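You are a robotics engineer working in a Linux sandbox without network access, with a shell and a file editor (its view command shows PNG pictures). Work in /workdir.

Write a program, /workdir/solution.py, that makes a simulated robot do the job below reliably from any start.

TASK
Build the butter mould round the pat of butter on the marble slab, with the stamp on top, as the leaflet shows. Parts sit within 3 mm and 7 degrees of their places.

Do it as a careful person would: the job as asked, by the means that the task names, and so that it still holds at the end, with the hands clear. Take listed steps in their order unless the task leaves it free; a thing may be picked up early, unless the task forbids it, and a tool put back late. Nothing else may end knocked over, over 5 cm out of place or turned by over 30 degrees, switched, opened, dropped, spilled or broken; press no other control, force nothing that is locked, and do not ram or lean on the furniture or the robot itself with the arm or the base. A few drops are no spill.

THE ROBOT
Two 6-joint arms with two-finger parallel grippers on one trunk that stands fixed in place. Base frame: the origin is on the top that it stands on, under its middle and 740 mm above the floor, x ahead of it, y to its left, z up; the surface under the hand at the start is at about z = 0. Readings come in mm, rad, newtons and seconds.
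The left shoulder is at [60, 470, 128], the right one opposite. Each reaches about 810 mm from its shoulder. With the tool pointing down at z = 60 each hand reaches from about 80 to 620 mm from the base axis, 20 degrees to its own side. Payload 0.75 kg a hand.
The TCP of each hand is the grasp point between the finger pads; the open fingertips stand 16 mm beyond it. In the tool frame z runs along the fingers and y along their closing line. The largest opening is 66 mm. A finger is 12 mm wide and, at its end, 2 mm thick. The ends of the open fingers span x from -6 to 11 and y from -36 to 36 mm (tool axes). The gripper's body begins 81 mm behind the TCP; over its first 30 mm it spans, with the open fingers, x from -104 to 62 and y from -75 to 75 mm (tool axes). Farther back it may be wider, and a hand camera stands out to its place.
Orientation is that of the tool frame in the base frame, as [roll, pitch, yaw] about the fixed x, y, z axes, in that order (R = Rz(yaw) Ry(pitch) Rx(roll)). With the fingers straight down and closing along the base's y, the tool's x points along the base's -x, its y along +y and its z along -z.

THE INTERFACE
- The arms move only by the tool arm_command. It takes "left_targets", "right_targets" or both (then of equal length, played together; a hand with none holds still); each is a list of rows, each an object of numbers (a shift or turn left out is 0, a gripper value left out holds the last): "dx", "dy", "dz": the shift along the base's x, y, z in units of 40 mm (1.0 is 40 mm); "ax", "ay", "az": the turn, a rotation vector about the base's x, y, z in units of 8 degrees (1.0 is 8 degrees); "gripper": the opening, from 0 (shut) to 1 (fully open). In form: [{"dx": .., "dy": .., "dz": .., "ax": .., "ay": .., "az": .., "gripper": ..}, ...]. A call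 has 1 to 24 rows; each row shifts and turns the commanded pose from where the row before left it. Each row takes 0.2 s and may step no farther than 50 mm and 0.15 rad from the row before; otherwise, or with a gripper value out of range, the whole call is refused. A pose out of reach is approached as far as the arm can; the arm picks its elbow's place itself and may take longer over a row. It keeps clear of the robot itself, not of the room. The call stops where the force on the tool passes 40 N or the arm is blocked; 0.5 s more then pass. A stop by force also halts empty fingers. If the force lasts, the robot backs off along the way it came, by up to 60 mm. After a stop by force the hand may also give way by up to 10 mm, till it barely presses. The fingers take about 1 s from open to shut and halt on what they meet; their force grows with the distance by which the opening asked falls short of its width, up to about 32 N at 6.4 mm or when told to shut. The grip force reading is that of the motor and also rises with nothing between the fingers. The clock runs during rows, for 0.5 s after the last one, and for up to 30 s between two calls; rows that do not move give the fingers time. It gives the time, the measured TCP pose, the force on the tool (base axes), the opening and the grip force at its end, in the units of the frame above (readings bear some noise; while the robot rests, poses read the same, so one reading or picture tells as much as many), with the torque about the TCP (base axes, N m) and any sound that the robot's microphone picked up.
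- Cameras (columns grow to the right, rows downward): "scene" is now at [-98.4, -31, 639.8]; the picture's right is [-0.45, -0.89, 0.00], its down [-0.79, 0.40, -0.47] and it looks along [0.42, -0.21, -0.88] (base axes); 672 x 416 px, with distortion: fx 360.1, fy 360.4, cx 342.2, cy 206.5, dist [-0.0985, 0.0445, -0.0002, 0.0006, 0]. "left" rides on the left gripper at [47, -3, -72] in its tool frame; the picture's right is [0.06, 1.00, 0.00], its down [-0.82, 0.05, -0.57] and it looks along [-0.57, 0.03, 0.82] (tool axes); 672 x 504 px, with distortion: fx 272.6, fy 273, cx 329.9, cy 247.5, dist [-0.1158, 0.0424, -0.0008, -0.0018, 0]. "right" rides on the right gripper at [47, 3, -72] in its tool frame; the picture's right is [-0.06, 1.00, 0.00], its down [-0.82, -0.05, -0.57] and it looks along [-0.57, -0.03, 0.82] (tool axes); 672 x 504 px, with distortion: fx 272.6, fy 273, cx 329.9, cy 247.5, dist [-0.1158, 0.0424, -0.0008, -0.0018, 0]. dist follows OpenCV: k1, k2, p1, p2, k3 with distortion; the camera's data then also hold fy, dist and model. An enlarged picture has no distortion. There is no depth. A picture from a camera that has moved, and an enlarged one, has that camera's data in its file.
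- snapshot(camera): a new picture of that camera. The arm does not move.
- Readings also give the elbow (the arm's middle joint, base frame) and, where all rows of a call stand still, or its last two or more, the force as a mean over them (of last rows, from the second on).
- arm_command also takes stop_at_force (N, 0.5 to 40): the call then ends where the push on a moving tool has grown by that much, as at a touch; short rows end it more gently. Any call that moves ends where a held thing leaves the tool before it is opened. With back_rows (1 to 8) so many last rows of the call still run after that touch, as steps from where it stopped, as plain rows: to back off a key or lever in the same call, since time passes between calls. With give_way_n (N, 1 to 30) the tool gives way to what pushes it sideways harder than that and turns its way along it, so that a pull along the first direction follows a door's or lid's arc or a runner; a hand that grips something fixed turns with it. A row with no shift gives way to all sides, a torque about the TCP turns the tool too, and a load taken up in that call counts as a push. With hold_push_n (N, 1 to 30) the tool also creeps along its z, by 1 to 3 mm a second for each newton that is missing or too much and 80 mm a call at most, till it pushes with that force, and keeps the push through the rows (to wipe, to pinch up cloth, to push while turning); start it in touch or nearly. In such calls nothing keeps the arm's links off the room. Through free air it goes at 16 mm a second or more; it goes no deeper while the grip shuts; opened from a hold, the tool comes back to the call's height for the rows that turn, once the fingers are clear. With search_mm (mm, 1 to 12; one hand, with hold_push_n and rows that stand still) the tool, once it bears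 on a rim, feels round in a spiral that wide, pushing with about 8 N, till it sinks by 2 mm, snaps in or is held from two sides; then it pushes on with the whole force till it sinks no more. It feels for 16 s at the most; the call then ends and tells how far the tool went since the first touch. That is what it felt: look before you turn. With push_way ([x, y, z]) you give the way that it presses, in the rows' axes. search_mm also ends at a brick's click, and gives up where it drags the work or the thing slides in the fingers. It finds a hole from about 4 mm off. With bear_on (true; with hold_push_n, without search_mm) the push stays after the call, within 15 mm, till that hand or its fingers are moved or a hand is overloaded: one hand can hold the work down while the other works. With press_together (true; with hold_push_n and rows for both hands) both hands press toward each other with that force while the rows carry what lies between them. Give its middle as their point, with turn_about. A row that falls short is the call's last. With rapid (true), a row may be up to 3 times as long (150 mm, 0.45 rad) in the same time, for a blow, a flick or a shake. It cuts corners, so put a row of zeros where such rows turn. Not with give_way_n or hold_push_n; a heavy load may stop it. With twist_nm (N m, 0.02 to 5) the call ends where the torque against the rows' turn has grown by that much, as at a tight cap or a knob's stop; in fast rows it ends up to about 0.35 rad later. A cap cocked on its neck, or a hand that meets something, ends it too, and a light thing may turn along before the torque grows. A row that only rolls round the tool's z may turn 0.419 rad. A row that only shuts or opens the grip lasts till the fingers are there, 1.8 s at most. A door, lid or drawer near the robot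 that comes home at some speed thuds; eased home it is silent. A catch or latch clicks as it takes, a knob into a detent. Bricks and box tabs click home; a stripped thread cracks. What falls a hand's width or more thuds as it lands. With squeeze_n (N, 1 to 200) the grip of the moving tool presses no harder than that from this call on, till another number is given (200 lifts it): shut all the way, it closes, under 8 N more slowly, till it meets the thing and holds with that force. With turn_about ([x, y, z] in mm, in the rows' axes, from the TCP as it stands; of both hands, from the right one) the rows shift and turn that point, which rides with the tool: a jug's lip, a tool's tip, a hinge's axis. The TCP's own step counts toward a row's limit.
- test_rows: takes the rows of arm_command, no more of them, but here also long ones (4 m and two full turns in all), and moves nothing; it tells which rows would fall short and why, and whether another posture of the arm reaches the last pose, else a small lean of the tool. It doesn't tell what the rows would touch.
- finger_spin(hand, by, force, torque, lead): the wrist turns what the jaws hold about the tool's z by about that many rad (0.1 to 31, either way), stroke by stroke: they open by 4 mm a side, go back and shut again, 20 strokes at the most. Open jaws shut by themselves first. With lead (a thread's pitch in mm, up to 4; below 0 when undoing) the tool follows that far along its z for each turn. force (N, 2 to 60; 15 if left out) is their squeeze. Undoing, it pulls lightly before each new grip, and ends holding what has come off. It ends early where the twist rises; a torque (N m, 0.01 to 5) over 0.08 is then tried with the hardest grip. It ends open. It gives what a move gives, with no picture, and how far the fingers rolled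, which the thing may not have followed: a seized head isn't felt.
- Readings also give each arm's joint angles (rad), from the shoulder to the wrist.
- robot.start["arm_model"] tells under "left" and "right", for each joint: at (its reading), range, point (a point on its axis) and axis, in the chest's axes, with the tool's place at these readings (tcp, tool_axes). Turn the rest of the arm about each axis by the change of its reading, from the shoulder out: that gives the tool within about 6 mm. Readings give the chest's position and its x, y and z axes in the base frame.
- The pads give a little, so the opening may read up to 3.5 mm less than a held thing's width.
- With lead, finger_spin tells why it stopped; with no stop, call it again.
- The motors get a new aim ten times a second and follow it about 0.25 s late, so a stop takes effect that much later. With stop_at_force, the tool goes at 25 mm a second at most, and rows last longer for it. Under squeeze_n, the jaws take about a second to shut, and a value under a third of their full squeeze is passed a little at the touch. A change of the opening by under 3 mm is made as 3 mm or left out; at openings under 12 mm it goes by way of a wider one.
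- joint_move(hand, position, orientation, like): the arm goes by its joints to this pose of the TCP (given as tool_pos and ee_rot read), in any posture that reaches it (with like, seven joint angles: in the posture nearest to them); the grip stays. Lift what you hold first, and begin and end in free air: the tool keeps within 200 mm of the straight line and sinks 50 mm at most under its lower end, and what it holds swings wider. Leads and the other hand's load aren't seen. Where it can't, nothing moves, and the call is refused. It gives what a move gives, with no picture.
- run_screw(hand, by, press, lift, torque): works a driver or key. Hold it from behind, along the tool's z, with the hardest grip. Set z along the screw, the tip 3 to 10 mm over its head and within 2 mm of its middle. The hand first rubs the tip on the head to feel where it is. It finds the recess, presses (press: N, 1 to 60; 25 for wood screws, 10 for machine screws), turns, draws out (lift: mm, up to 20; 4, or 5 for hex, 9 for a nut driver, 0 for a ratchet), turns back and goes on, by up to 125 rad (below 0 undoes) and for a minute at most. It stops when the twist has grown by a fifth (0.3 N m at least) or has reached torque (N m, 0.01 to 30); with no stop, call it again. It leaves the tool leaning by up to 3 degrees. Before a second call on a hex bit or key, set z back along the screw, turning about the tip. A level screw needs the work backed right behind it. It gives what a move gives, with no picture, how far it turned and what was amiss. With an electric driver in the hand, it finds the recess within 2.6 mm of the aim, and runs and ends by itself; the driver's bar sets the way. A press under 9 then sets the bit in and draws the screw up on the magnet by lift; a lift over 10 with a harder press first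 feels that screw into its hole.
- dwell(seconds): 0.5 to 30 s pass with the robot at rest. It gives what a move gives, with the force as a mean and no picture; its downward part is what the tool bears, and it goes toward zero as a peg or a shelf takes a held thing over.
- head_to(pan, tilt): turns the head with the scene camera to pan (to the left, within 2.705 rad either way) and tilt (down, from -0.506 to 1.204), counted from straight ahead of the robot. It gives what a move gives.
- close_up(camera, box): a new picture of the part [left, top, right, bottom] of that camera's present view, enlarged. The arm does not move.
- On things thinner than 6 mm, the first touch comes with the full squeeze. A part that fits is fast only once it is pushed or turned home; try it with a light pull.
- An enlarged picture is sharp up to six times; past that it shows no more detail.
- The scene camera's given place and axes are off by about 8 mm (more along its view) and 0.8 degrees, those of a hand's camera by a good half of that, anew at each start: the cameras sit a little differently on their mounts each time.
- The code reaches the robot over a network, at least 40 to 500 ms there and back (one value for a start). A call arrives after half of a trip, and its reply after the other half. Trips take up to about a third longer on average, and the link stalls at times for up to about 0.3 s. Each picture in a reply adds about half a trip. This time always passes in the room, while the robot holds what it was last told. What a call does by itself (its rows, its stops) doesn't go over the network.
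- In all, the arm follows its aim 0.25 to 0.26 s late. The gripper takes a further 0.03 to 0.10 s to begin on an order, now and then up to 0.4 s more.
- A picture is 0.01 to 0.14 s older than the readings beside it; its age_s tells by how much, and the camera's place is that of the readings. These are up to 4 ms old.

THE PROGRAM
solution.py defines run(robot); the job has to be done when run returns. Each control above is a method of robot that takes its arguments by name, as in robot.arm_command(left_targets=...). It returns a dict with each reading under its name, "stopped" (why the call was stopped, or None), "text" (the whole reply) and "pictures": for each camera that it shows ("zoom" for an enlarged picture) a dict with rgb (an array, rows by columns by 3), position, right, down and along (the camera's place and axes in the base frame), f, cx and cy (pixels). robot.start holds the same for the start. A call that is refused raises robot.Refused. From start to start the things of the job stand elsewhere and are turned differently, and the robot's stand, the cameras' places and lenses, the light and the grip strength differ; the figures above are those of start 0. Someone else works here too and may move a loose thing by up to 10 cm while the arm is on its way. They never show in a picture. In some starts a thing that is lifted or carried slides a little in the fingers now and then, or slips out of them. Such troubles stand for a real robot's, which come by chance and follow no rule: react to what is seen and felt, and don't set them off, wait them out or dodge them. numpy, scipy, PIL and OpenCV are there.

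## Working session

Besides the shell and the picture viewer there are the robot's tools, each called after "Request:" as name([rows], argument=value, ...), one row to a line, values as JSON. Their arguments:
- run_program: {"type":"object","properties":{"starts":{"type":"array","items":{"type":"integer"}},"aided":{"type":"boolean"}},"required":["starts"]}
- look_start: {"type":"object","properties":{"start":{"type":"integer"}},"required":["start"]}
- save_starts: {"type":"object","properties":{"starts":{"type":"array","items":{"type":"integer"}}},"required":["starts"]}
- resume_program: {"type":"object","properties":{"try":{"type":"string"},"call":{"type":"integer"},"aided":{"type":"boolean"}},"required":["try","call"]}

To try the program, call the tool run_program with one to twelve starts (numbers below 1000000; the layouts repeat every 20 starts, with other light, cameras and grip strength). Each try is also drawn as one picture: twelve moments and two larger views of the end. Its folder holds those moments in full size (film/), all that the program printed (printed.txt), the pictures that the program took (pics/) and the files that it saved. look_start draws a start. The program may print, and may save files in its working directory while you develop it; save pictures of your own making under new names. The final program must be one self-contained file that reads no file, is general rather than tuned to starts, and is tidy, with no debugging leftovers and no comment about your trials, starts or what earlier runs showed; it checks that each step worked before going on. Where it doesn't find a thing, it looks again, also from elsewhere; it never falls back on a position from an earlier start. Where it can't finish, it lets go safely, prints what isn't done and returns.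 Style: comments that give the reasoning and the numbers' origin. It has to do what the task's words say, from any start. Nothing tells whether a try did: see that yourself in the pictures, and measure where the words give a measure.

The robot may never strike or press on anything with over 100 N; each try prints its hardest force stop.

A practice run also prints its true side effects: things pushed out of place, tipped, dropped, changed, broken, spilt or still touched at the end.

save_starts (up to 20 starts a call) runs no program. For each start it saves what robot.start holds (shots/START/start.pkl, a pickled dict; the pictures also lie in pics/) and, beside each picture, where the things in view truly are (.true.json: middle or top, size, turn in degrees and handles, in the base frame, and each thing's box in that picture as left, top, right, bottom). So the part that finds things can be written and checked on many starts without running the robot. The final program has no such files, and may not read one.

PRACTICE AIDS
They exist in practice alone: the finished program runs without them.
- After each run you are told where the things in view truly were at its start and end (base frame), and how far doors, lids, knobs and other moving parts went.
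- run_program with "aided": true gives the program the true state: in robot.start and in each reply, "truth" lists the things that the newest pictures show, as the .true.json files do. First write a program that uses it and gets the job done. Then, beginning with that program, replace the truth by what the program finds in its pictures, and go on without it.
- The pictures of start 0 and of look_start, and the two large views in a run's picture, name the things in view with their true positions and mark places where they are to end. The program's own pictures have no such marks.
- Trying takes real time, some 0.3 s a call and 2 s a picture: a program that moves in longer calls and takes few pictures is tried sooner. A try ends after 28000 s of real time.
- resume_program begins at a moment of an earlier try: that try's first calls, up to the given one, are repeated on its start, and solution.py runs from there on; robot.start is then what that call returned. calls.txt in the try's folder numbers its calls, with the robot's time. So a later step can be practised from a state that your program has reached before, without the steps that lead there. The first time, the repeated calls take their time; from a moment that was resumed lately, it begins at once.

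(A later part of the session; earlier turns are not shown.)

```bash
cd /workdir/dev; cat a_geom.py b_shapes.py
```

```text
import itertools

import cv2
import numpy as np
from scipy.ndimage import gaussian_filter1d
from scipy.spatial import ConvexHull
from scipy.spatial.transform import Rotation

# ======================================================================
# Poses: 4 x 4 matrices, in mm and rad
# ======================================================================
DEG = np.pi / 180


def pose(shift=(0, 0, 0), turn=(0, 0, 0)):
    """A pose from a place and a rotation vector."""
    T = np.eye(4)
    T[:3, :3] = Rotation.from_rotvec(turn).as_matrix()
    T[:3, 3] = shift
    return T


def flat(x, y, z=0.0, yaw=0.0):
    return pose((x, y, z), (0, 0, yaw))


def inv(T):
    out = np.eye(4)
    out[:3, :3] = T[:3, :3].T
    out[:3, 3] = -T[:3, :3].T @ T[:3, 3]
    return out


def apply(T, points):
    return np.asarray(points, float) @ T[:3, :3].T + T[:3, 3]


def turn_of(T):
    return Rotation.from_matrix(T[:3, :3]).as_rotvec()


def yaw_of(T):
    return np.arctan2(T[1, 0], T[0, 0])


def offset(A, B):
    """B as seen from A: shift and rotation vector, in A's axes."""
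    D = inv(A) @ B
    return np.r_[D[:3, 3], turn_of(D)]


def raised(T, dz):
    return flat(0, 0, dz) @ T


def blend(A, B, s):
    """The pose a fraction s along the straight way from A to B."""
    d = offset(A, B)
    return A @ pose(d[:3] * s, d[3:] * s)


def unit(v):
    return v / np.maximum(np.linalg.norm(v, axis=-1, keepdims=True), 1e-9)


def wrap(angle):
    return (angle + np.pi) % (2 * np.pi) - np.pi
from a_geom import *
# ======================================================================
# The shapes of the things and of the hand
# ======================================================================
# Each material's tint (see tint()) less the table's, so that a camera's cast and brightness cancel.
TABLE, MARBLE, GROOVE, WOOD, STAMP, BUTTER, BLOCK, ROBOT, DISH, PAPER = range(10)
TINTS = np.array([(0, 0, 0), (0.18, 0.115, 0.10), (0.19, 0.13, -0.22), (0.39, 0.44, -0.05), (0.48, 0.44, -0.14),
                  (0.27, 0.61, 0.06), (0.08, 0.075, -0.26), (0.15, 0.10, -0.36), (0.19, 0.15, 0.03),
                  (0.20, 0.17, 0.03)])


class Solid:
    """A convex piece of a shape: it hides what lies behind it, and the hand must keep off it."""

    def __init__(self, corners, colour):
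        self.corners = np.array(corners, float)
        self.colour = colour
        self.planes = np.unique(ConvexHull(self.corners).equations.round(6), axis=0)


def box(xs, ys, zs, colour):
    return Solid(list(itertools.product(xs, ys, zs)), colour)


def prism(rings, colour, sides=12):
    """A round solid about z through the given (radius, height) rings."""
    a = np.arange(sides) * 2 * np.pi / sides
    return Solid([(r * np.cos(t), r * np.sin(t), z) for r, z in rings for t in a], colour)


def edge(a, b, n1, n2, radius=0.0, marked=False):
    """A straight edge from a to b between faces with outward normals n1 and n2.

    It is rounded by radius.  A plain edge shows only as an outline; a marked one divides two
    colours and so shows from everywhere.
    """
    return np.r_[a, b, n1, n2, radius, marked]


def box_edges(xs, ys, zs, radius):
    limits, eye, out = np.array([xs, ys, zs], float), np.eye(3), []
    for k in range(3):
        i, j = (k + 1) % 3, (k + 2) % 3
        for si, sj in itertools.product((0, 1), repeat=2):
            corner = limits[i, si] * eye[i] + limits[j, sj] * eye[j]
            out.append(edge(corner + (limits[k, 0] + radius + 0.5) * eye[k],
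                            corner + (limits[k, 1] - radius - 0.5) * eye[k],
                            (2 * si - 1) * eye[i], (2 * sj - 1) * eye[j], radius))
    return out


class Shape:
    def __init__(self, solids, edges=(), colour=ROBOT):
        self.solids, self.colour = solids, colour
        self.edges = np.array(edges, float).reshape(-1, 14)
        self.corners = np.vstack([s.corners for s in solids])
        self.planes = np.vstack([s.planes for s in solids])
        self.counts = np.array([len(s.planes) for s in solids])
        self.middle = (self.corners.min(0) + self.corners.max(0)) / 2
        self.radius = np.linalg.norm(self.corners - self.middle, axis=1).max()


def span(length):
    return -length / 2, length / 2


def plain_shape(size, radius, colour):
    limits = span(size[0]), span(size[1]), (0, size[2])
    return Shape([box(*limits, colour)], box_edges(*limits, radius), colour)


def slab_shape(length=180, width=130, top=24, radius=3.0, g_len=130, g_wide=11.6, g_y=30.5):
    solids = [box(span(length), span(width), (0, top), MARBLE)]
    # The lower edges fade into their shadow, and a groove's outer wall may gleam: leave those out.
    edges = [e for e in box_edges(span(length), span(width), (0, top), radius) if e[5] > 0]
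    x = g_len / 2
    for y in (-g_y, g_y):
        solids.append(box((-x, x), (y - g_wide / 2, y + g_wide / 2), (top - 0.3, top + 0.02), GROOVE))
        for s in (-1, 1):
            rim = y + s * g_wide / 2
            edges.append(edge((1 - x, rim, top), (x - 1, rim, top), (0, 0, 1), (0, -s, 0), 0, s * y < 0))
            edges.append(edge((s * x, y - 4.5, top), (s * x, y + 4.5, top), (0, 0, 1), (-s, 0, 0), 0, True))
    return Shape(solids, edges, MARBLE)


def side_shape(length=128, thick=11, top=62, radius=1.0, n_x=45, n_wide=11.6, n_deep=4):
    """The notches are in the +y face."""
    xs, ys, zs = span(length), span(thick), (0, top)
    floor, a, b = thick / 2 - n_deep, n_x - n_wide / 2, n_x + n_wide / 2
    solids = [box(xs, (ys[0], floor), zs, WOOD)]
    solids += [box(part, (floor, ys[1]), zs, WOOD) for part in ((xs[0], -b), (-a, a), (b, xs[1]))]
    return Shape(solids, box_edges(xs, ys, zs, radius), WOOD)


def stamp_shape(length=80, width=48, plate=12, radius=1.5, knob=13.5, neck=7.5, chin=36, top=56):
    limits = span(length), span(width), (0, plate)
    solids = [box(*limits, STAMP), prism([(neck, plate), (neck, chin)], STAMP),
              prism([(knob - 3, chin), (knob, chin + 3), (knob, top - 4), (knob - 4, top)], STAMP)]
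    return Shape(solids, box_edges(*limits, radius), STAMP)


def finger_shape(side, near=6.2, far=-3.6, tip=15.2, y_in=0.25, y_out=2.0, knee_x=19.0, knee_y=22.2, root_x=-25.0, root_y=6.0):
    """One finger, from the middle of its own side of the opening; side is the sign of its y."""
    m = np.array([1, side, 1])
    blade = [(x, y, tip) for x in (far, near) for y in (y_in, y_out)]
    blade += [(knee_x, 5.2, -40), (knee_x, knee_y, -40), (root_x, root_y, -60), (root_x, 28, -60)]
    solids = [Solid(np.array(blade) * m, ROBOT),
              box((-26, 25), (5 * side, 29 * side), (-81, -44), ROBOT)]
    edges = []
    for a, b, out in (((near, y_out, tip), (knee_x, knee_y, -40), (1, 1, 0.6)),
                      ((far, y_in, tip), (root_x, root_y, -60), (-0.2, -1, 0)),
                      ((near, y_in, tip), (far, y_in, tip), (0, -1, 0))):
        a, b = np.array(a) * m, np.array(b) * m
        edges.append(edge(a + 0.06 * (b - a), a + 0.8 * (b - a), unit(np.array(out) * m), unit(np.array(out) * m), 0, True))
    return Shape(solids, edges, ROBOT)


def palm_shape():
    return Shape([box((-28, 30), span(146), (-112, -72), ROBOT),
                  box((-38, 36), span(64), (-225, -112), ROBOT),
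                  box((34, 62), span(22), (-92, -68), ROBOT),
                  box((-104, -52), span(46), (-125, -76), ROBOT),
                  box((-56, -28), span(30), (-128, -104), ROBOT)])


def post_shape():
    """The robot's own mast: a foot at the origin, and a pole that leans back to the head."""
    pole = [(x + dx, dy, z) for x, z in ((-4, 95), (-140, 560)) for dx in span(36) for dy in span(36)]
    return Shape([prism([(47, 0), (47, 45)], ROBOT), box(span(58), span(58), (45, 105), ROBOT), Solid(pole, ROBOT)])


def leaflet_shape():
    """A card 420 x 300 mm that leans back on its prop; its face looks along -y."""
    corners = [(x, y, z) for x in span(420) for y, z in ((-96.5, 0), (96.5, 0), (44.5, 265))]
    edges = [edge((-205, -96.5, 0), (205, -96.5, 0), (0, -0.88, 0.47), (0, -1, 0), 0, True)]
    edges += [edge((s * 210, -94, 5), (s * 210, -49.5, 88), (0, -0.88, 0.47), (s, 0, 0), 0, True) for s in (-1, 1)]
    return Shape([Solid(corners, PAPER)], edges, PAPER)


SLAB, SIDE, STAMP_SHAPE = slab_shape(), side_shape(), stamp_shape()
END = plain_shape((8, 56.4, 66), 1.0, WOOD)
PAT = plain_shape((75.8, 44.9, 35.9), 4.0, BUTTER)
SIDE_BLOCK, END_BLOCK = plain_shape((90, 100, 20), 2.0, BLOCK), plain_shape((110, 50, 20), 2.0, BLOCK)
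DISH_SHAPE = Shape([box(span(125), span(95), (0, 4), DISH)]
                   + [box((s * 57, s * 62.5), span(80), (0, 12), DISH) for s in (-1, 1)]
                   + [box(span(110), (s * 42, s * 47.5), (0, 12), DISH) for s in (-1, 1)])
PALM, POST, LEAFLET = palm_shape(), post_shape(), leaflet_shape()
FINGERS = {side: finger_shape(side) for side in (-1, 1)}
```

```bash
cd /workdir/dev; cat c_fit.py d_kin.py
```

```text
from b_shapes import *
# ======================================================================
# Measuring poses: the edges of the shapes are fitted to the pictures
# ======================================================================


class Body:
    """Something rigid at the pose T.  With a parent it rides on that, at the pose 'mount' in it."""

    def __init__(self, name, shape=None, T=None, parent=None, mount=None):
        self.name, self.shape, self.parent, self.mount = name, shape, parent, mount
        self.T = np.eye(4) if T is None else T

    @property
    def place(self):
        return self.T if self.parent is None else self.parent.place @ self.mount

    @property
    def root(self):
        return self if self.parent is None else self.parent.root


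class View:
    """One picture, and the body that stands for its camera (x right, y down, z along)."""

    def __init__(self, picture, camera):
        self.camera = camera
        self.rgb = np.asarray(picture["rgb"], np.float32)
        self.focal = np.array([picture["f"], picture.get("fy", picture["f"])], float)
        self.centre = np.array([picture["cx"], picture["cy"]], float)
        self.dist = np.array(picture.get("dist", np.zeros(5)), float)

    def project(self, points):
        p = apply(inv(self.camera.place), points)
        xy = p[..., :2] / np.maximum(p[..., 2:], 1.0)
        x, y = np.clip(xy[..., 0], -3, 3), np.clip(xy[..., 1], -3, 3)
        k1, k2, p1, p2, k3 = self.dist
        r2 = x * x + y * y
        k = 1 + r2 * (k1 + r2 * (k2 + r2 * k3))
        bent = np.stack([x * k + 2 * p1 * x * y + p2 * (r2 + 2 * x * x),
                         y * k + p1 * (r2 + 2 * y * y) + 2 * p2 * x * y], -1)
        return bent * self.focal + self.centre

    def rays(self, pixels):
        K = np.array([[self.focal[0], 0, self.centre[0]], [0, self.focal[1], self.centre[1]], [0, 0, 1]])
        xy = cv2.undistortPoints(np.asarray(pixels, float).reshape(-1, 1, 2), K, self.dist)[:, 0]
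        return unit(np.c_[xy, np.ones(len(xy))] @ self.camera.place[:3, :3].T)

    def on_level(self, pixels, z):
        """Where the rays through these pixels meet the level z."""
        eye, d = self.camera.place[:3, 3], self.rays(pixels)
        return eye + d * ((z - eye[2]) / np.minimum(d[:, 2], -0.02))[:, None]

    def inside(self, pixels, margin=0):
        size = np.array(self.rgb.shape[1::-1]) - 1
        return np.all((pixels >= margin) & (pixels <= size - margin), -1)

    def colours(self, pixels):
        pixels = np.asarray(pixels, np.float32)
        return cv2.remap(self.rgb, pixels[..., 0], pixels[..., 1], cv2.INTER_LINEAR,
                         borderMode=cv2.BORDER_REPLICATE)


def tint(rgb):
    """Two colour ratios and, with less weight because shade changes it, the brightness; all as logs."""
    v = np.log(np.maximum(rgb, 0) + 6.0)
    return np.stack([v[..., 0] - v[..., 1], v[..., 1] - v[..., 2], 0.3 * v[..., 1]], -1)


def cast(eye, rays, bodies):
    """What each ray meets first: its distance, its colour, and which body (-1: the table)."""
    depth = np.where(rays[:, 2] < -1e-3, -eye[2] / np.minimum(rays[:, 2], -1e-3), 1e5)
    colour, who = np.full(len(rays), TABLE), np.full(len(rays), -1)
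    for k, body in enumerate(bodies):
        shape, back = body.shape, inv(body.place)
        o, d = apply(back, eye), rays @ back[:3, :3].T
        near = np.flatnonzero(np.linalg.norm(np.cross(d, shape.middle - o), axis=1) < shape.radius)
        if not len(near):
            continue
        slope = d[near] @ shape.planes[:, :3].T
        slope[np.abs(slope) < 1e-9] = 1e-9
        t = -(shape.planes[:, :3] @ o + shape.planes[:, 3]) / slope
        first = np.cumsum(shape.counts) - shape.counts
        enter = np.maximum.reduceat(np.where(slope < 0, t, -1e9), first, axis=1)
        leave = np.minimum.reduceat(np.where(slope > 0, t, 1e9), first, axis=1)
        enter[(enter > leave) | (enter < 8)] = 1e9      # a camera doesn't see its own housing
        hit = enter.min(1) < depth[near]
        depth[near[hit]], who[near[hit]] = enter.min(1)[hit], k
        colour[near[hit]] = np.array([s.colour for s in shape.solids])[enter.argmin(1)[hit]]
    return depth, colour, who


def outline_points(shape, eye, which, along):
    """Where the edges 'which' appear from the eye (in the shape's frame), and their outward way."""
    E = shape.edges[which]
    a, b, n1, n2, radius = E[:, :3], E[:, 3:6], E[:, 6:9], E[:, 9:12], E[:, 12:13]
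    core = a + (b - a) * along[:, None] - radius * (n1 + n2)
    way = unit(b - a)
    out = unit(np.cross(way, core - eye))
    marked = E[:, 13] > 0
    # Outward is away from the solid; on a marked edge it is where the second face looks.
    out *= np.sign(np.sum(out * np.where(marked[:, None], n2, n1 + n2), 1))[:, None]
    point = core + radius * out
    faces = (np.sum(n1 * (eye - point), 1) > 0).astype(int) + (np.sum(n2 * (eye - point), 1) > 0)
    return point, way, out, marked | (faces == 1)


def expected_edges(view, body, bodies, spacing=7.0):
    """Points on the body's edges that should show in this view, and the change of tint across each."""
    shape, T, eye = body.shape, body.place, view.camera.place[:3, 3]
    which, along = [], []
    for k, e in enumerate(shape.edges):
        marks = np.linspace(0, 1, 17)
        px = view.project(apply(T, e[:3] + np.outer(marks, e[3:6] - e[:3])))
        run = np.r_[0, np.cumsum(np.minimum(np.linalg.norm(np.diff(px, axis=0), axis=1), 80))]
        n = int(np.clip(run[-1] / spacing, 2, 60))
        along.append(np.interp((np.arange(n) + 0.5) / n * run[-1], run, marks))
        which.append(np.full(n, k))
    if not which:
        return None
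    which, along = np.concatenate(which), np.concatenate(along)
    local, way, out, shows = outline_points(shape, apply(inv(T), eye), which, along)
    point, way, out = apply(T, local), way @ T[:3, :3].T, out @ T[:3, :3].T
    px = view.project(point)
    ahead = (point - eye) @ view.camera.place[:3, 2]
    keep = shows & view.inside(px, 5) & (ahead > 15)
    keep &= np.abs(np.sum(way * unit(point - eye), 1)) < 0.96       # not seen end-on
    if not keep.any():
        return None
    which, along, local, point, way, out, px, ahead = (
        v[keep] for v in (which, along, local, point, way, out, px, ahead))
    # One ray just inside the edge and one just outside tell what hides it and what lies behind it.
    mm_per_px = ahead / view.focal[0]
    reach = (0.45 * shape.edges[which, 12] + np.maximum(0.6, 2 * mm_per_px))[:, None]
    depth, colour, who = (v.reshape(2, -1) for v in cast(
        eye, unit(np.vstack([point - reach * out, point + reach * out]) - eye), bodies))
    own = np.linalg.norm(point - eye, axis=1)
    change = TINTS[colour[1]] - TINTS[colour[0]]
    keep = (who[0] == bodies.index(body)) & (colour[0] == shape.colour) & (depth[1] > own - 4)
    keep &= (np.linalg.norm(change, axis=1) > 0.17) & ((colour[1] != ROBOT) | (shape.colour == ROBOT))
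    if not keep.any():
        return None
    tangent = unit(view.project(point + 0.3 * way) - px)
    normal = tangent[:, ::-1] * (1, -1)
    normal *= np.sign(np.sum(normal * (view.project(point + 0.3 * out) - px), 1))[:, None]
    found = dict(which=which, along=along, local=local, px=px, normal=normal, change=change, scale=mm_per_px)
    return {name: v[keep] for name, v in found.items()}


def find_edges(view, marks, reach):
    """Look across each expected edge, up to reach px, for the expected change of tint.

    Gives how far off it lies (px, outward) and whether there is one.
    """
    n, margin = len(marks["px"]), 6
    steps = np.arange(-int(reach.max()) - margin, int(reach.max()) + margin + 1)
    line = marks["px"][:, None] + steps[None, :, None] * marks["normal"][:, None]
    tangent = marks["normal"][:, None, ::-1] * (1, -1)
    profile = sum(view.colours(line + s * tangent) for s in (-2.4, -1.2, 0, 1.2, 2.4)) / 5
    slope = np.linalg.norm(gaussian_filter1d(profile, 0.9, axis=1, order=1), axis=2)
    tints = tint(gaussian_filter1d(profile, 0.7, axis=1))
    change = np.roll(tints, -3, 1) - np.roll(tints, 3, 1)
    size = np.linalg.norm(marks["change"], axis=1)[:, None]
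    match = np.sum(change * marks["change"][:, None], 2) / size
    agree = match / np.maximum(np.linalg.norm(change, axis=2), 1e-6)
    peak = (slope >= np.roll(slope, 1, 1)) & (slope > np.roll(slope, -1, 1)) & (slope > 2.5)
    peak &= (match > 0.35 * size) & (agree > 0.6) & (np.abs(steps) <= reach[:, None]) & view.inside(line, 2)
    score = np.where(peak, np.minimum(match / size, 1.2) * agree ** 2 * np.sqrt(slope)
                     * np.exp(-0.5 * (steps / reach[:, None]) ** 2), 0)
    at = np.clip(score.argmax(1), 1, len(steps) - 2)
    before, top, after = (slope[np.arange(n), at + k] for k in (-1, 0, 1))
    fine = 0.5 * (before - after) / np.minimum(before - 2 * top + after, -1e-6)
    return steps[at] + np.clip(fine, -0.5, 0.5), score.max(1) > 0


class Tie:
    """What is known beforehand: 'body' lies at T (in 'base', if given), give or take shift and turn.

    The leeway counts along the axes of the frame 'about' of the body (its own if left out).
    """

    def __init__(self, body, T, shift, turn, base=None, about=None):
        self.body, self.T, self.base = body, T.copy(), base
        self.about = np.eye(4) if about is None else about
        self.leeway = np.r_[np.ones(3) * shift, np.ones(3) * turn * DEG]

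    def error(self):
        wanted = self.T if self.base is None else self.base.place @ self.T
        return offset(wanted @ self.about, self.body.place @ self.about) / self.leeway


def twist_map(T):
    """How a small step of a frame (in its own axes) shows in the frame that lies at T in it."""
    R, t = T[:3, :3].T, T[:3, 3]
    return np.block([[R, R @ np.cross(np.eye(3), t).T], [np.zeros((3, 3)), R]])


class Fit:
    """Least squares over the poses of all tied bodies, from the edges of 'targets' in the views."""

    EDGE_MM, EDGE_PX = 0.08, 0.3        # scatter of one edge point: the shape's, and the picture's

    def __init__(self, views, targets, bodies, ties):
        self.views, self.targets, self.bodies, self.ties = views, targets, bodies, ties
        self.free = list(dict.fromkeys(t.body for t in ties))
        self.size = 6 * len(self.free)
        self.seen = []

    def columns(self, body):
        k = self.free.index(body)
        return slice(6 * k, 6 * k + 6)

    def tie_terms(self):
        H, g = np.zeros((self.size, self.size)), np.zeros(self.size)
        for tie in self.ties:
            J = np.zeros((6, self.size))
            J[:, self.columns(tie.body)] = twist_map(tie.about)
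            if tie.base is not None and tie.base.root in self.free:
                root = tie.base.root
                J[:, self.columns(root)] -= twist_map(inv(root.T) @ tie.body.T @ tie.about)
            J /= tie.leeway[:, None]
            H += J.T @ J
            g -= J.T @ tie.error()
        return H, g

    def edge_terms(self, view, body, marks):
        """How far each expected edge point now lies from where it was expected, and its derivatives."""
        point = apply(body.place, marks["local"])
        px = view.project(point)
        grad = np.stack([np.sum((view.project(point + 0.05 * e) - px) * marks["normal"], 1) / 0.05
                         for e in np.eye(3)], 1)
        J = np.zeros((len(px), self.size))
        for root, sign in ((body.root, 1), (view.camera.root, -1)):
            if root in self.free:
                local = grad @ root.T[:3, :3]
                J[:, self.columns(root)] += sign * np.c_[local, np.cross(apply(inv(root.T), point), local)]
        return np.sum((px - marks["px"]) * marks["normal"], 1), J

    def solve(self, rounds=(60, 30, 14, 7, 4, 3)):
        """Each round looks for the edges anew, at most so many px away, and refits."""
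        doubt = np.linalg.inv(self.tie_terms()[0])
        for limit in rounds:
            self.seen = []
            for view, body in itertools.product(self.views, self.targets):
                marks = expected_edges(view, body, self.bodies)
                if marks is not None:
                    J = self.edge_terms(view, body, marks)[1]
                    spread = np.sqrt(np.maximum(np.sum(J @ doubt * J, 1), 0))
                    marks["reach"] = np.clip(2.5 * spread + 2, 3, limit)
                    marks["off"], marks["found"] = find_edges(view, marks, marks["reach"])
                    self.seen.append((view, body, marks))
            for strict in (0.5, 0.25, 0.12, 0.06):
                H, g = self.tie_terms()
                for view, body, marks in self.seen:
                    moved, J = self.edge_terms(view, body, marks)
                    marks["left"] = marks["off"] - moved
                    sigma = np.hypot(self.EDGE_PX, self.EDGE_MM / marks["scale"])
                    width = np.maximum(1.5 * sigma, strict * marks["reach"])
                    # Points on one edge share their errors, so a long edge counts as about 8 points.
                    share = np.minimum(1, 8 / np.bincount(marks["which"])[marks["which"]])
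                    w = share * marks["found"] / (1 + (marks["left"] / width) ** 2) ** 2 * (1.5 / width) ** 2
                    H += J.T * w @ J
                    g += J.T @ (w * marks["left"])
                step = np.linalg.solve(H, g)
                for body in self.free:
                    d = step[self.columns(body)]
                    body.T = body.T @ pose(d[:3], d[3:])
        self.doubt = np.linalg.inv(H)
        return self

    def support(self, body, view=None, slack=0.35):
        """How many of the body's expected edge points lie within slack mm, and how many were expected."""
        good = total = 0
        for v, b, marks in self.seen:
            if b is body and view in (None, v):
                close = np.abs(marks["left"]) < np.maximum(1.2, slack / marks["scale"])
                good, total = good + np.sum(marks["found"] & close), total + len(close)
        return int(good), total

    def shows(self, body, share=0.55, slack=0.35):
        good, total = self.support(body, None, slack)
        return good >= max(12, share * total)
from c_fit import *
# ======================================================================
# The arm's joints
# ======================================================================
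ALONG_X = pose(turn=(0, -np.pi / 2, 0)) @ np.diag([-1.0, 1, -1, 1])     # the tool, stretched out along +x


def turn_about(axis, angle):
    c, s, T = np.cos(angle), np.sin(angle), np.eye(4)
    i, j = (axis + 1) % 3, (axis + 2) % 3
    T[i, i], T[i, j], T[j, i], T[j, j] = c, -s, s, c
    return T


class Joints:
    """Waist, upper arm (from upright), elbow (from straight), and the roll, pitch and roll of the wrist."""

    def __init__(self, model, chest):
        points = np.array(model["point"], float)
        self.shoulder = points[1] + chest
        self.upper = np.linalg.norm(points[3] - points[1])
        self.fore = np.linalg.norm(points[5] - points[3])
        self.hand = np.linalg.norm(np.array(model["tcp"]) - points[5])

    def frames(self, q):
        """The poses of the elbow, the wrist and the tool."""
        T = flat(*self.shoulder) @ turn_about(2, q[0]) @ turn_about(1, q[1] - np.pi / 2)
        elbow = T @ flat(self.upper, 0) @ turn_about(1, q[2])
        wrist = elbow @ flat(self.fore, 0) @ turn_about(0, q[3]) @ turn_about(1, q[4]) @ turn_about(0, q[5])
        return elbow, wrist, wrist @ flat(self.hand, 0) @ ALONG_X

    def tool(self, q):
        return self.frames(q)[2]

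    def solve(self, T):
        """The joint angles for a tool pose, elbow up; the elbow comes out straight if it is too far."""
        d = T[:3, 3] - self.hand * T[:3, 2] - self.shoulder
        far = np.linalg.norm(d)
        bend = min(1.0, (far ** 2 - self.upper ** 2 - self.fore ** 2) / (2 * self.upper * self.fore))
        waist, elbow = np.arctan2(d[1], d[0]), np.arccos(bend)
        upper = np.arccos(d[2] / far) - np.arctan2(self.fore * np.sin(elbow), self.upper + self.fore * bend)
        W = (turn_about(2, waist) @ turn_about(1, upper + elbow - np.pi / 2)).T @ T @ ALONG_X.T
        return np.array([waist, upper, elbow, np.arctan2(W[1, 0], -W[2, 0]), np.arccos(np.clip(W[0, 0], -1, 1)),
                         np.arctan2(W[0, 1], W[0, 2])])
```

```bash
cd /workdir/dev; cat e_find.py f_arm.py
```

```text
from d_kin import *
# ======================================================================
# Finding things in a whole picture
# ======================================================================
BLUE, PALE, DARK, BROWN, YELLOW = range(5)
FAMILY = np.array([BLUE, PALE, DARK, BROWN, BROWN, YELLOW, DARK, DARK, PALE, PALE])     # of each material
WORK_AREA = np.array([(-120, -480), (640, 480)])        # x and y, from and to: all that the arms reach


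def colour_families(view):
    """One mask for each family of colours.  The table is the bluest large area and gives the reference."""
    tints = tint(cv2.GaussianBlur(view.rgb, (0, 0), 0.6))
    warmth = tints[..., 0] + tints[..., 1]
    tints = tints - np.median(tints[warmth < np.percentile(warmth, 30)], 0)
    shades = np.vstack([TINTS, (0.0, 0.0, -0.13), (0.46, 0.55, -0.25)])       # and table and wood in shadow
    family = np.r_[FAMILY, BLUE, BROWN][np.linalg.norm(tints[:, :, None] - shades, axis=3).argmin(2)]
    return [(family == k).astype(np.float32) for k in range(5)]


def pattern(view, pieces, T):
    """The picture that a group of (shape, pose) pieces at T would make: its corner, and its families."""
    eye = view.camera.place[:3, 3]
    order = sorted(pieces[1:], key=lambda p: -np.linalg.norm(apply(T @ p[1], p[0].middle) - eye))
    hulls = [(view.project(apply(T @ at, s.corners)), FAMILY[s.colour])
             for shape, at in pieces[:1] + order for s in shape.solids]
    everything = np.vstack([h for h, _ in hulls])
    corner = np.floor(everything.min(0)).astype(int) - 5
    canvas = np.full((np.ceil(everything.max(0)).astype(int) + 6 - corner)[::-1], 255, np.uint8)
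    for points, family in hulls:
        hull = cv2.convexHull(np.round((points - corner - 0.5) * 16).astype(np.int32))
        cv2.fillConvexPoly(canvas, hull, int(family), cv2.LINE_8, 4)
    return corner, canvas


def match_around(view, masks, pieces, family, spot, yaws, radius):
    """The best (score, pose) for each yaw within radius px of a spot on the table; 1 is a perfect match.

    Matching colours count for a pose, and the main family running on beyond the outline against it.
    """
    pad, out = 400, []
    centre = view.project([*spot, 0])
    for yaw in yaws:
        corner, canvas = pattern(view, pieces, flat(*spot, 0, yaw))
        ring = (cv2.dilate(np.uint8(canvas != 255), np.ones((7, 7))) > 0) & (canvas == 255)
        (x, y), (h, w) = corner + pad - radius, canvas.shape
        if min(x, y) < 0 or y + h + 2 * radius > masks[0].shape[0] or x + w + 2 * radius > masks[0].shape[1]:
            continue
        families, score = [k for k in np.unique(canvas) if k != 255], 0
        for k in families:
            weight = (canvas == k) / np.sum(canvas == k)
            weight = weight * (1 if len(families) == 1 else 0.7 if k == family else 0.3 / (len(families) - 1))
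            if k == family and BLUE not in families:
                weight = weight - 0.6 * ring / ring.sum()
            score = score + cv2.matchTemplate(masks[k][y:y + h + 2 * radius, x:x + w + 2 * radius],
                                              weight.astype(np.float32), cv2.TM_CCORR)
        _, best, _, at = cv2.minMaxLoc(score)
        out.append((best, flat(*view.on_level([centre + np.array(at) - radius], 0)[0], yaw)))
    return out


def candidates(view, masks, pieces, family, yaws, keep=4):
    """The likeliest poses on the table of a group of pieces, best first, as (score, pose)."""
    area = min(np.sum(pattern(view, pieces, flat(300, 0, 0, yaw))[1] == family) for yaw in (0, np.pi / 2))
    # Seeds: a grid of spots round which there is enough of the right colour.
    window = int(1.5 * np.sqrt(area)) + 24
    amount = cv2.boxFilter(masks[family], -1, (window, window), normalize=False)
    spots = np.array(list(itertools.product(*(np.arange(a, b, 70) for a, b in WORK_AREA.T))), float)
    height = np.mean([apply(at, shape.middle)[2] for shape, at in pieces])
    px = view.project(np.c_[spots, np.full(len(spots), height)])
    padded = [np.pad(m, 400) for m in masks]
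    found = []
    for spot, p in zip(spots, px):
        if view.inside(p) and amount[int(p[1]), int(p[0])] > 0.25 * area:
            radius = int(42 * view.focal[0] / np.linalg.norm(np.r_[spot, 0] - view.camera.place[:3, 3]))
            found += sorted(match_around(view, padded, pieces, family, spot, yaws, radius), key=lambda c: -c[0])[:2]
    best = []
    for _, T in sorted(found, key=lambda c: -c[0]):
        if len(best) < keep and all(np.linalg.norm(offset(T, other) * (1, 1, 1, 0, 0, 60)) > 30 for _, other in best):
            finer = yaw_of(T) + np.arange(-8, 9, 2) * DEG
            best.append(max(match_around(view, padded, pieces, family, T[:2, 3], finer, 8) or [(0, T)],
                            key=lambda c: c[0]))
    return sorted(best, key=lambda c: -c[0])


HALF_TURN = np.arange(0, 180, 10) * DEG
# The leaflet is known by the foot of its card, with table before and beside it.
LEAFLET_FOOT = Shape([box(span(450), (-112, -60), (0, 0.1), TABLE),
                      Solid([(x, y, z + dz) for x in span(420) for y, z in ((-96.5, 0), (-80.5, 30)) for dz in (0, 0.1)],
                            PAPER)])
from e_find import *
# ======================================================================
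# Moving an arm
# ======================================================================
DOWN = np.diag([-1.0, 1, -1, 1])        # fingers down, the camera behind them on the -x side
FULL_OPENING = 66.0
# The ranges of the robot's arm model in the angles of Joints, less about 6 degrees for the errors of
# the readings.  The elbow stays 28 degrees short of straight, and the wrist off its straight pose.
LOWEST = np.array([-2.9, -1.4, 0.49, -2.0, 0.3, -2.85])
HIGHEST = np.array([2.9, 1.32, 2.75, 2.0, 2.09, 2.85])
LIMB = Shape([box((0, 300), span(70), span(76), ROBOT)])


class Setback(Exception):
    """A step didn't go as meant; the job looks at the table again and goes on from what it finds."""


def camera_pose(picture):
    T = pose(picture["position"])
    T[:3, :3] = Rotation.from_matrix(np.c_[picture["right"], picture["down"], picture["along"]]).as_matrix()
    return T


class Arm:
    """An arm, with what has been learnt of its errors.

    skew: offsets of the six joints and of the shoulder's place, between readings and pictures.
    sag, play: a joint rests at its command + sag - play * (the way it last went).
    """

    def __init__(self, robot, name):
        self.robot, self.name = robot, name
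        self.joints = Joints(robot.start["arm_model"][name], np.array(robot.start["chest position"]))
        self.skew = np.zeros(9)
        self.skew_doubt = np.diag(np.r_[np.array([1, 1, 1, 2.5, 2.5, 2.5]) * DEG, 7, 7, 3] ** 2)
        self.lag = np.c_[np.zeros(6), np.array([2, 12, 4, 3.5, 4, 3]) / 1000]       # sag and play
        self.lag_doubt = np.array([np.diag([0.03, 0.3 * p]) ** 2 for p in self.lag[:, 1]])
        self.way = np.zeros(6)
        self.hand = Body(name + " hand", PALM)
        self.fingers = [Body(name + " finger", FINGERS[s], parent=self.hand) for s in (-1, 1)]
        self.limbs = [Body(name + " limb", LIMB) for _ in range(2)]
        self.bodies = [self.hand] + self.fingers + self.limbs
        self.load = None
        self.take(robot.start)
        self.camera = Body(name + " camera", parent=self.hand,
                           mount=inv(self.read) @ camera_pose(robot.start["pictures"][name]))
        self.command, self.wanted, self.last_seen = self.read, self.hand.T, self.q

    def true_pose(self, q):
        return flat(*self.skew[6:]) @ self.joints.tool(q + self.skew[:6])

    def angles(self, T):
        """The readings at which the hand truly is at T."""
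        return self.joints.solve(flat(*-self.skew[6:]) @ T) - self.skew[:6]

    def reaches(self, T):
        q = self.angles(T)
        return bool(np.all((q > LOWEST) & (q < HIGHEST)) and q[2] + self.skew[2] > 0.3)

    def take(self, reply):
        """Bring the model of the arm, and of what it holds, up to the readings."""
        self.read = pose(reply[self.name + "_tool_pos"])
        self.read[:3, :3] = Rotation.from_euler("xyz", reply[self.name + "_ee_rot"]).as_matrix()
        self.q, self.width = self.joints.solve(self.read), reply[self.name + "_width"]
        self.force = np.array(reply[self.name + "_force"])
        before, self.hand.T = self.hand.T, self.true_pose(self.q)
        if self.load is not None:
            self.load.T = self.hand.T @ inv(before) @ self.load.T
        for side, finger in zip((-1, 1), self.fingers):
            finger.mount = flat(0, side * self.width / 2)
        elbow = self.joints.frames(self.q)[0]
        self.limbs[0].T = elbow @ turn_about(1, -self.q[2]) @ flat(-self.joints.upper, 0)
        self.limbs[1].T = elbow

    def skew_slopes(self):
        """How the hand's pose depends on the skew, which gets less sure the farther the arm has gone."""
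        gone = min(1.0, 0.06 + np.linalg.norm(self.q - self.last_seen))
        doubt = self.skew_doubt + np.diag(np.r_[np.full(6, 0.007), np.full(3, 1.5)] ** 2) * gone
        T = self.true_pose(self.q)
        J = [offset(T, self.true_pose(self.q + 1e-4 * e)) / 1e-4 for e in np.eye(6)]
        return np.c_[np.array(J).T, np.vstack([T[:3, :3].T, np.zeros((3, 3))])], doubt

    def tie(self):
        """Where the readings put the hand; most of the doubt is a turn about the wrist."""
        J, doubt = self.skew_slopes()
        wrist = flat(0, 0, -self.joints.hand)
        spread = np.sqrt(np.diag(twist_map(wrist) @ J @ doubt @ J.T @ twist_map(wrist).T))
        return Tie(self.hand, self.true_pose(self.q), 1.5 * spread[:3], 1.5 * spread[3:] / DEG, about=wrist)

    def learn(self):
        """Take in the hand's pose as a picture has just shown it (a Kalman step)."""
        J, doubt = self.skew_slopes()
        noise = np.diag(np.r_[np.full(3, 0.05), np.full(3, 0.0004)] ** 2)
        gain = doubt @ J.T @ np.linalg.inv(J @ doubt @ J.T + noise)
        for _ in range(3):
            self.skew = self.skew + gain @ offset(self.true_pose(self.q), self.hand.T)
        self.skew_doubt, self.last_seen = doubt - gain @ J @ doubt, self.q

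    def learn_lag(self, before, command):
        """Take in where each joint has come to rest against its command (a Kalman step for each)."""
        gone = np.linalg.norm(self.q - before)
        for j in range(6):
            self.lag_doubt[j, 0, 0] += 0.0004 ** 2 + 0.012 ** 2 * min(gone, 1)
            h = np.array([1, -self.way[j]])
            miss = self.q[j] - command[j] - h @ self.lag[j]
            # A joint that stood still tells something only if it should have moved.
            if (self.q[j] - before[j]) * self.way[j] > 0.002 or miss * self.way[j] < -0.002:
                gain = self.lag_doubt[j] @ h / (h @ self.lag_doubt[j] @ h + 0.0025 ** 2)
                self.lag[j] += gain * miss
                self.lag_doubt[j] -= np.outer(gain, h @ self.lag_doubt[j])
        self.lag[:, 1] = np.clip(self.lag[:, 1], 0.001, 0.03)

    @staticmethod
    def row(A, B):
        shift, turn = (B[:3, 3] - A[:3, 3]) / 40, turn_of(B @ inv(A)) / (8 * DEG)
        return dict(zip(("dx", "dy", "dz", "ax", "ay", "az"), map(float, np.r_[shift, turn])))

    def send(self, rows, **options):
        for first in range(0, len(rows), 24):
            reply = self.robot.arm_command(**{self.name + "_targets": rows[first:first + 24]}, **options)
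            self.take(reply)
            trouble = reply["stopped"] or next((key for key in reply if "out of reach" in key), None)
            if trouble:
                # The robot now commands the pose that it has got to.
                self.command, self.wanted = self.read, self.hand.T
                self.lag[:, 0], self.lag_doubt[:, 0, 0] = 0, 0.02 ** 2
                raise Setback(f"the {self.name} arm stopped: {trouble}")

    def follow(self, path, touching=False, rest=0):
        """Go through a list of joint readings, one a row, the first being where the way starts.

        Each joint's command leads by its play, so that it arrives in spite of its friction.
        """
        rows, before, turned = [], self.q, path[0].copy()
        for q in path[1:]:
            moves = np.abs(q - turned) > 0.0012         # less than one count of an encoder isn't a move
            self.way[moves], turned[moves] = np.sign(q - turned)[moves], q[moves]
            command = q - self.lag[:, 0] + self.lag[:, 1] * self.way
            A, B = self.command, self.joints.tool(command)
            step = offset(A, B)
            n = int(max(np.linalg.norm(step[:3]) / 48, np.linalg.norm(step[3:]) / 0.145)) + 1
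            rows += [self.row(blend(A, B, k / n), blend(A, B, (k + 1) / n)) for k in range(n)]
            self.command = B
        self.send(rows + [{}] * rest)
        self.wanted = self.true_pose(path[-1])
        if not touching:
            self.learn_lag(before, command)

    def move(self, T, speed=60.0, touching=False):
        """Take the hand straight to T at about this speed (mm/s).

        In touch with something the way starts at the last aim, so that the push is kept.
        """
        start = self.wanted if touching else self.hand.T
        step = offset(start, T)
        n = int(max(np.linalg.norm(step[:3]), 200 * np.linalg.norm(step[3:])) / (0.2 * speed)) + 1
        path = [self.angles(blend(start, T, k / n)) for k in range(n + 1)]
        if not touching:
            path[0] = self.q
        self.follow(path, touching, rest=int(speed > 30))

    def swing(self, stations):
        """Go by the joints through the given readings, starting and ending softly."""
        marks = np.array([self.q] + list(stations))
        fine = np.vstack([np.linspace(a, b, 20, endpoint=False) for a, b in zip(marks, marks[1:])] + [marks[-1]])
        tools = [self.joints.tool(q) for q in fine]
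        steps = np.array([offset(a, b) for a, b in zip(tools, tools[1:])])
        # A row takes 0.2 s: at most 200 mm/s and 0.65 rad/s.
        effort = np.r_[0, np.cumsum(np.maximum(np.linalg.norm(steps[:, :3], axis=1) / 40,
                                               np.linalg.norm(steps[:, 3:], axis=1) / 0.13) + 1e-6)]
        pace = np.r_[0.3, 0.7, np.ones(max(0, int(np.ceil(effort[-1] - 1.9)))), 0.6, 0.3]
        at = np.r_[0, np.cumsum(pace)] / pace.sum() * effort[-1]
        self.follow(list(np.array([np.interp(at, effort, fine[:, j]) for j in range(6)]).T), rest=1)

    def grip(self, opening, squeeze=200):
        row = {"gripper": float(np.clip(opening / FULL_OPENING, 0, 1))}
        self.send([row, {}], squeeze_n=squeeze)
```

```bash
cd /workdir/dev; cat g_world.py rec.py dbg.py mont.py
```

```text
from f_arm import *
# ======================================================================
# The table and what is on it
# ======================================================================
HERE = np.eye(4)
FLIP = flat(0, 0, 0, np.pi)
# The boards stand 8 mm above the table in their blocks' slots; the pat lies 4 mm up in its dish.
SIDE_SLOTS = [flat(0, y, 8) for y in (-28, 28)]
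END_SLOTS = [flat(x, 0, 8) for x in (-27, 27)]


def resting(body, shift=2.0, turn=1.5, lean=0.02):
    """A tie for a thing that stands on something: it may have slid, but keeps its height."""
    upright = inv(pose(turn=turn_of(body.T)))
    return Tie(body, body.T, (shift, shift, 0.03 + lean / 2), (lean, lean, turn), about=upright)


class World:
    def __init__(self, robot):
        self.robot = robot
        self.arms = [Arm(robot, name) for name in ("left", "right")]
        self.head = Body("head camera")
        self.post = Body("mast", POST)
        self.slab, self.leaflet = Body("slab", SLAB), Body("leaflet", LEAFLET)
        self.pat, self.dish = Body("pat of butter", PAT), Body("dish", DISH_SHAPE)
        self.sides = [Body("long side", SIDE) for _ in range(2)]
        self.ends = [Body("short end", END) for _ in range(2)]
        self.side_block, self.end_block = Body("long block", SIDE_BLOCK), Body("small block", END_BLOCK)
        self.stamp = Body("stamp", STAMP_SHAPE)
        self.known = []         # the things whose places are known
        self.overview = None

    @property
    def bodies(self):
        return self.known + [self.post] + [b for arm in self.arms for b in arm.bodies]

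    # ---------------------------------------------------------------- pictures
    def aim_head(self, pan, tilt):
        self.robot.head_to(pan=pan, tilt=tilt)
        self.robot.dwell(seconds=0.5)
        picture = self.robot.snapshot(camera="scene")["pictures"]["scene"]
        self.head.T = camera_pose(picture)
        self.overview = View(picture, self.head)

    def close_up(self, things, margin=10):
        """An enlarged picture of these things from the head."""
        px = self.overview.project(np.vstack([apply(b.place, b.shape.corners) for b in things]))
        size = np.array(self.overview.rgb.shape[1::-1], float)
        zoom = np.clip(np.min(size / (np.ptp(px, axis=0) + 2 * margin)), 1.2, 6)
        corner = np.clip((px.min(0) + px.max(0) - size / zoom) / 2, 0, size - size / zoom)
        reply = self.robot.close_up(camera="scene", box=[int(v) for v in np.r_[corner, corner + size / zoom]])
        return View(reply["pictures"]["zoom"], self.head)

    def hand_view(self, arm):
        return View(self.robot.snapshot(camera=arm.name)["pictures"][arm.name], arm.camera)

    def locate_camera(self, arm):
        """Find how a hand's camera sits on its mount from the open fingers in its picture."""
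        loose = Body("camera", T=arm.camera.place)
        view = self.hand_view(arm)
        view.camera = loose
        fit = Fit([view], arm.fingers, arm.fingers, [Tie(loose, loose.T, 5, 0.3)]).solve((40, 20, 10, 5, 3))
        if all(fit.shows(finger, 0.5) for finger in arm.fingers):
            arm.camera.mount = inv(arm.hand.T) @ loose.T
            return True
        return False

    # ---------------------------------------------------------------- finding
    def free_masks(self):
        """The colour masks of a new overview, with the known things blotted out."""
        self.overview = View(self.robot.snapshot(camera="scene")["pictures"]["scene"], self.head)
        blot = np.ones(self.overview.rgb.shape[:2], np.uint8)
        for body in self.known:
            for solid in body.shape.solids if body is not self.leaflet else ():
                px = self.overview.project(apply(body.T, solid.corners))
                cv2.fillConvexPoly(blot, cv2.convexHull(np.round(px).astype(np.int32)), 0)
        return [m * blot for m in colour_families(self.overview)]

    def behind_leaflet(self, T):
        x, y, _ = apply(inv(self.leaflet.T), T[:3, 3])
        return self.leaflet in self.known and y > -96 and abs(x) < 210 + 0.3 * (y + 96)

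    def find(self, group, family, masks, yaws=HALF_TURN):
        """Look for a group of (body, pose in the group); the best matches are checked in close-ups."""
        things = [body for body, _ in group]
        before = [body.T for body in things]
        others = [b for b in self.bodies if b not in things]
        for score, T in candidates(self.overview, masks, [(b.shape, at) for b, at in group], family, yaws, 6):
            if score < 0.45 or self.behind_leaflet(T):
                continue
            carrier, view = Body("group"), None
            riders = [Body(b.name, b.shape, parent=carrier, mount=at) for b, at in group]
            for twist in (0, -18, 18):      # a small, round thing's yaw is unsure in the overview
                carrier.T = T @ flat(0, 0, 0, twist * DEG)
                view = view or self.close_up(riders)
                fit = Fit([view], riders, riders + others, [resting(carrier, 6, 8)]).solve((45, 30, 18, 10, 6, 4))
                if all(fit.shows(r, 0.6, 1.0) for r in riders if r.shape.colour != BLOCK):
                    for body, rider in zip(things, riders):
                        body.T = rider.place
                    self.known += [b for b in things if b not in self.known]
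                    return view
        for body, T in zip(things, before):
            body.T = T
        return None

    def find_leaflet(self, masks):
        facing = np.arange(-126, -53, 6) * DEG
        foot = flat(0, 96)
        for score, T in candidates(self.overview, masks, [(LEAFLET_FOOT, foot)], PALE, facing, 2):
            self.leaflet.T = T @ foot
            fit = Fit([self.overview], [self.leaflet], [self.leaflet], [resting(self.leaflet, 15, 4)])
            if score > 0.6 and fit.solve((20, 12, 7, 4)).shows(self.leaflet, 0.4):
                self.known += [self.leaflet] * (self.leaflet not in self.known)
                return True
        return False

    def face_notches(self, side, views):
        """Turn a long side's model so that its notches are where the pictures show them."""
        unlike = np.zeros(2)
        for view, (k, y), x in itertools.product(views, enumerate((3.6, -3.6)), (-45, 45)):
            spots = apply(side.T, [(x + dx, y, 62) for dx in (-3.5, 0, 3.5, -10, 10)])
            eye, px = view.camera.place[:3, 3], view.project(spots)
            depth = cast(eye, unit(spots - eye), self.bodies)[0]
            if view.inside(px, 2).all() and np.all(depth > np.linalg.norm(spots - eye, axis=1) - 3):
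                rgb = view.colours(px[None])[0]
                unlike[k] += np.abs(rgb[:3] - rgb[3:].mean(0)).mean()
        if unlike[1] > unlike[0]:
            side.T = side.T @ FLIP
        return unlike

    def survey(self):
        """Find everything, and correct the head camera's pose by the things' known sizes and heights."""
        masks = self.free_masks()
        self.find_leaflet(masks)
        groups = [([(self.slab, HERE)], PALE),
                  ([(self.side_block, HERE)] + list(zip(self.sides, SIDE_SLOTS)), BROWN),
                  ([(self.end_block, HERE)] + list(zip(self.ends, END_SLOTS)), BROWN),
                  ([(self.pat, flat(0, 0, 4))], YELLOW), ([(self.stamp, HERE)], BROWN)]
        views = []
        for group, family in groups:
            if group[0][0] is self.stamp:
                masks = self.free_masks()       # the boards are of much the same colour
            views.append(self.find(group, family, masks))
        views = [v for v in views if v is not None]
        things = [b for b in self.known if b is not self.leaflet]
        ties = [Tie(self.head, self.head.T, (7, 7, 12), 0.8)] + [resting(b, 20, 2) for b in things]
        self.fit = Fit(views, things, self.bodies, ties).solve((10, 7, 5, 4, 3))
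        self.find_leaflet(masks)
        self.dish.T = raised(self.pat.T, -4)
        self.known.append(self.dish)
        for side in self.sides:
            print(self.face_notches(side, views))
"""Development only: record the calls of a run, and replay them."""
import pickle, zlib, time, numpy as np, cv2
class Rec:
    def __init__(s,robot): s._r=robot; s.start=robot.start; s.Refused=robot.Refused; s.f=open('rec.pkl','wb'); pickle.dump(('start',{},robot.start),s.f); s.n=0; s.last=robot.start; s.truth=robot.start.get('truth')
    def __getattr__(s,name):
        def call(**kw):
            r=getattr(s._r,name)(**kw); s.n+=1
            if r.get('truth'): s.truth=r['truth']
            pickle.dump((name,kw,r),s.f); s.f.flush()
            if 't' in r: s.last=r
            return r
        return call
def load(path):
    f=open(path,'rb'); out=[]
    while True:
        try: out.append(pickle.load(f))
        except (EOFError,pickle.UnpicklingError): return out
class End(BaseException): pass
class Replay:
    class Refused(Exception): pass
    def __init__(s,path,stop=None): s.L=load(path); s.start=s.L[0][2]; s.n=0; s.last=s.start; s.stop=stop or len(s.L)-1; s.truth=s.start.get('truth')
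    def __getattr__(s,name):
        def call(**kw):
            if s.n>=s.stop: raise End('end of record')
            s.n+=1; n,k,r=s.L[s.n]
            if n!=name: raise End(f'diverged at {s.n}: {n} vs {name}')
            if 't' in r: s.last=r
            return r
        return call
from c_fit import *
from mont import mont
def draw(fit,view,scale=1):
    im=view.rgb.astype(np.uint8).copy()
    if scale!=1: im=cv2.resize(im,None,fx=scale,fy=scale,interpolation=cv2.INTER_LINEAR)
    for v,b,m in fit.seen:
        if v is not view: continue
        px=view.project(apply(b.place,m['local']))
        close=m['found']&(np.abs(m['left'])<np.maximum(1.2,0.35/m['scale']))
        for p,c in zip(px,close):
            q=(p+0.5)*scale-0.5
            cv2.circle(im,(int(q[0]*16),int(q[1]*16)),22,(0,255,0) if c else (255,0,0),-1,cv2.LINE_AA,4)
    return im
def wire(im,view,bodies,col=(255,255,0)):
    for b in bodies:
        for s in b.shape.solids:
            P=apply(b.place,s.corners)
            if (apply(inv(view.camera.place),P)[:,2]<5).any(): continue
            h=cv2.convexHull(view.project(P).astype(np.float32))
            cv2.polylines(im,[np.round(h).astype(np.int32)],True,col,1)
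    return im
def campose(p):
    T=np.eye(4); M=np.stack([p['right'],p['down'],p['along']],1); u,_,vt=np.linalg.svd(M); T[:3,:3]=u@vt; T[:3,3]=p['position']; return T
def toolpose(r,h):
    T=np.eye(4); T[:3,:3]=Rotation.from_euler('xyz',r[h+'_ee_rot']).as_matrix(); T[:3,3]=r[h+'_tool_pos']; return T

SH={'grooved marble slab':SLAB,'long mould side':SIDE,'short mould end':END,'pat of butter':PAT,'butter stamp':STAMP_SHAPE,
'long slotted block':SIDE_BLOCK,'small slotted block':END_BLOCK,'butter dish':DISH_SHAPE,'leaflet':LEAFLET}
def truthbodies(tr): return [Body(t['name'],SH[t['name']],flat(*t['centre'][:2],t['foot_top_z'][0],t['yaw']*DEG)) for t in tr if t['name'] in SH]
def robotbodies(r):
    out=[Body('post',POST)]
    for h in('left','right'):
        hand=Body('hand',PALM,toolpose(r,h)); out+=[hand]+[Body('f',FINGERS[s],parent=hand,mount=flat(0,s*r[h+'_width']/2)) for s in(-1,1)]
    return out
import sys, numpy as np, cv2
def mont(ims,cols,out,scale=1):
    h=max(i.shape[0] for i in ims); w=max(i.shape[1] for i in ims)
    rows=(len(ims)+cols-1)//cols
    W=np.zeros((h*rows,w*cols,3),np.uint8)
    for k,i in enumerate(ims): W[(k//cols)*h:(k//cols)*h+i.shape[0],(k%cols)*w:(k%cols)*w+i.shape[1]]=i
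    if scale!=1: W=cv2.resize(W,None,fx=scale,fy=scale,interpolation=cv2.INTER_AREA)
    cv2.imwrite(out,W[...,::-1])
```

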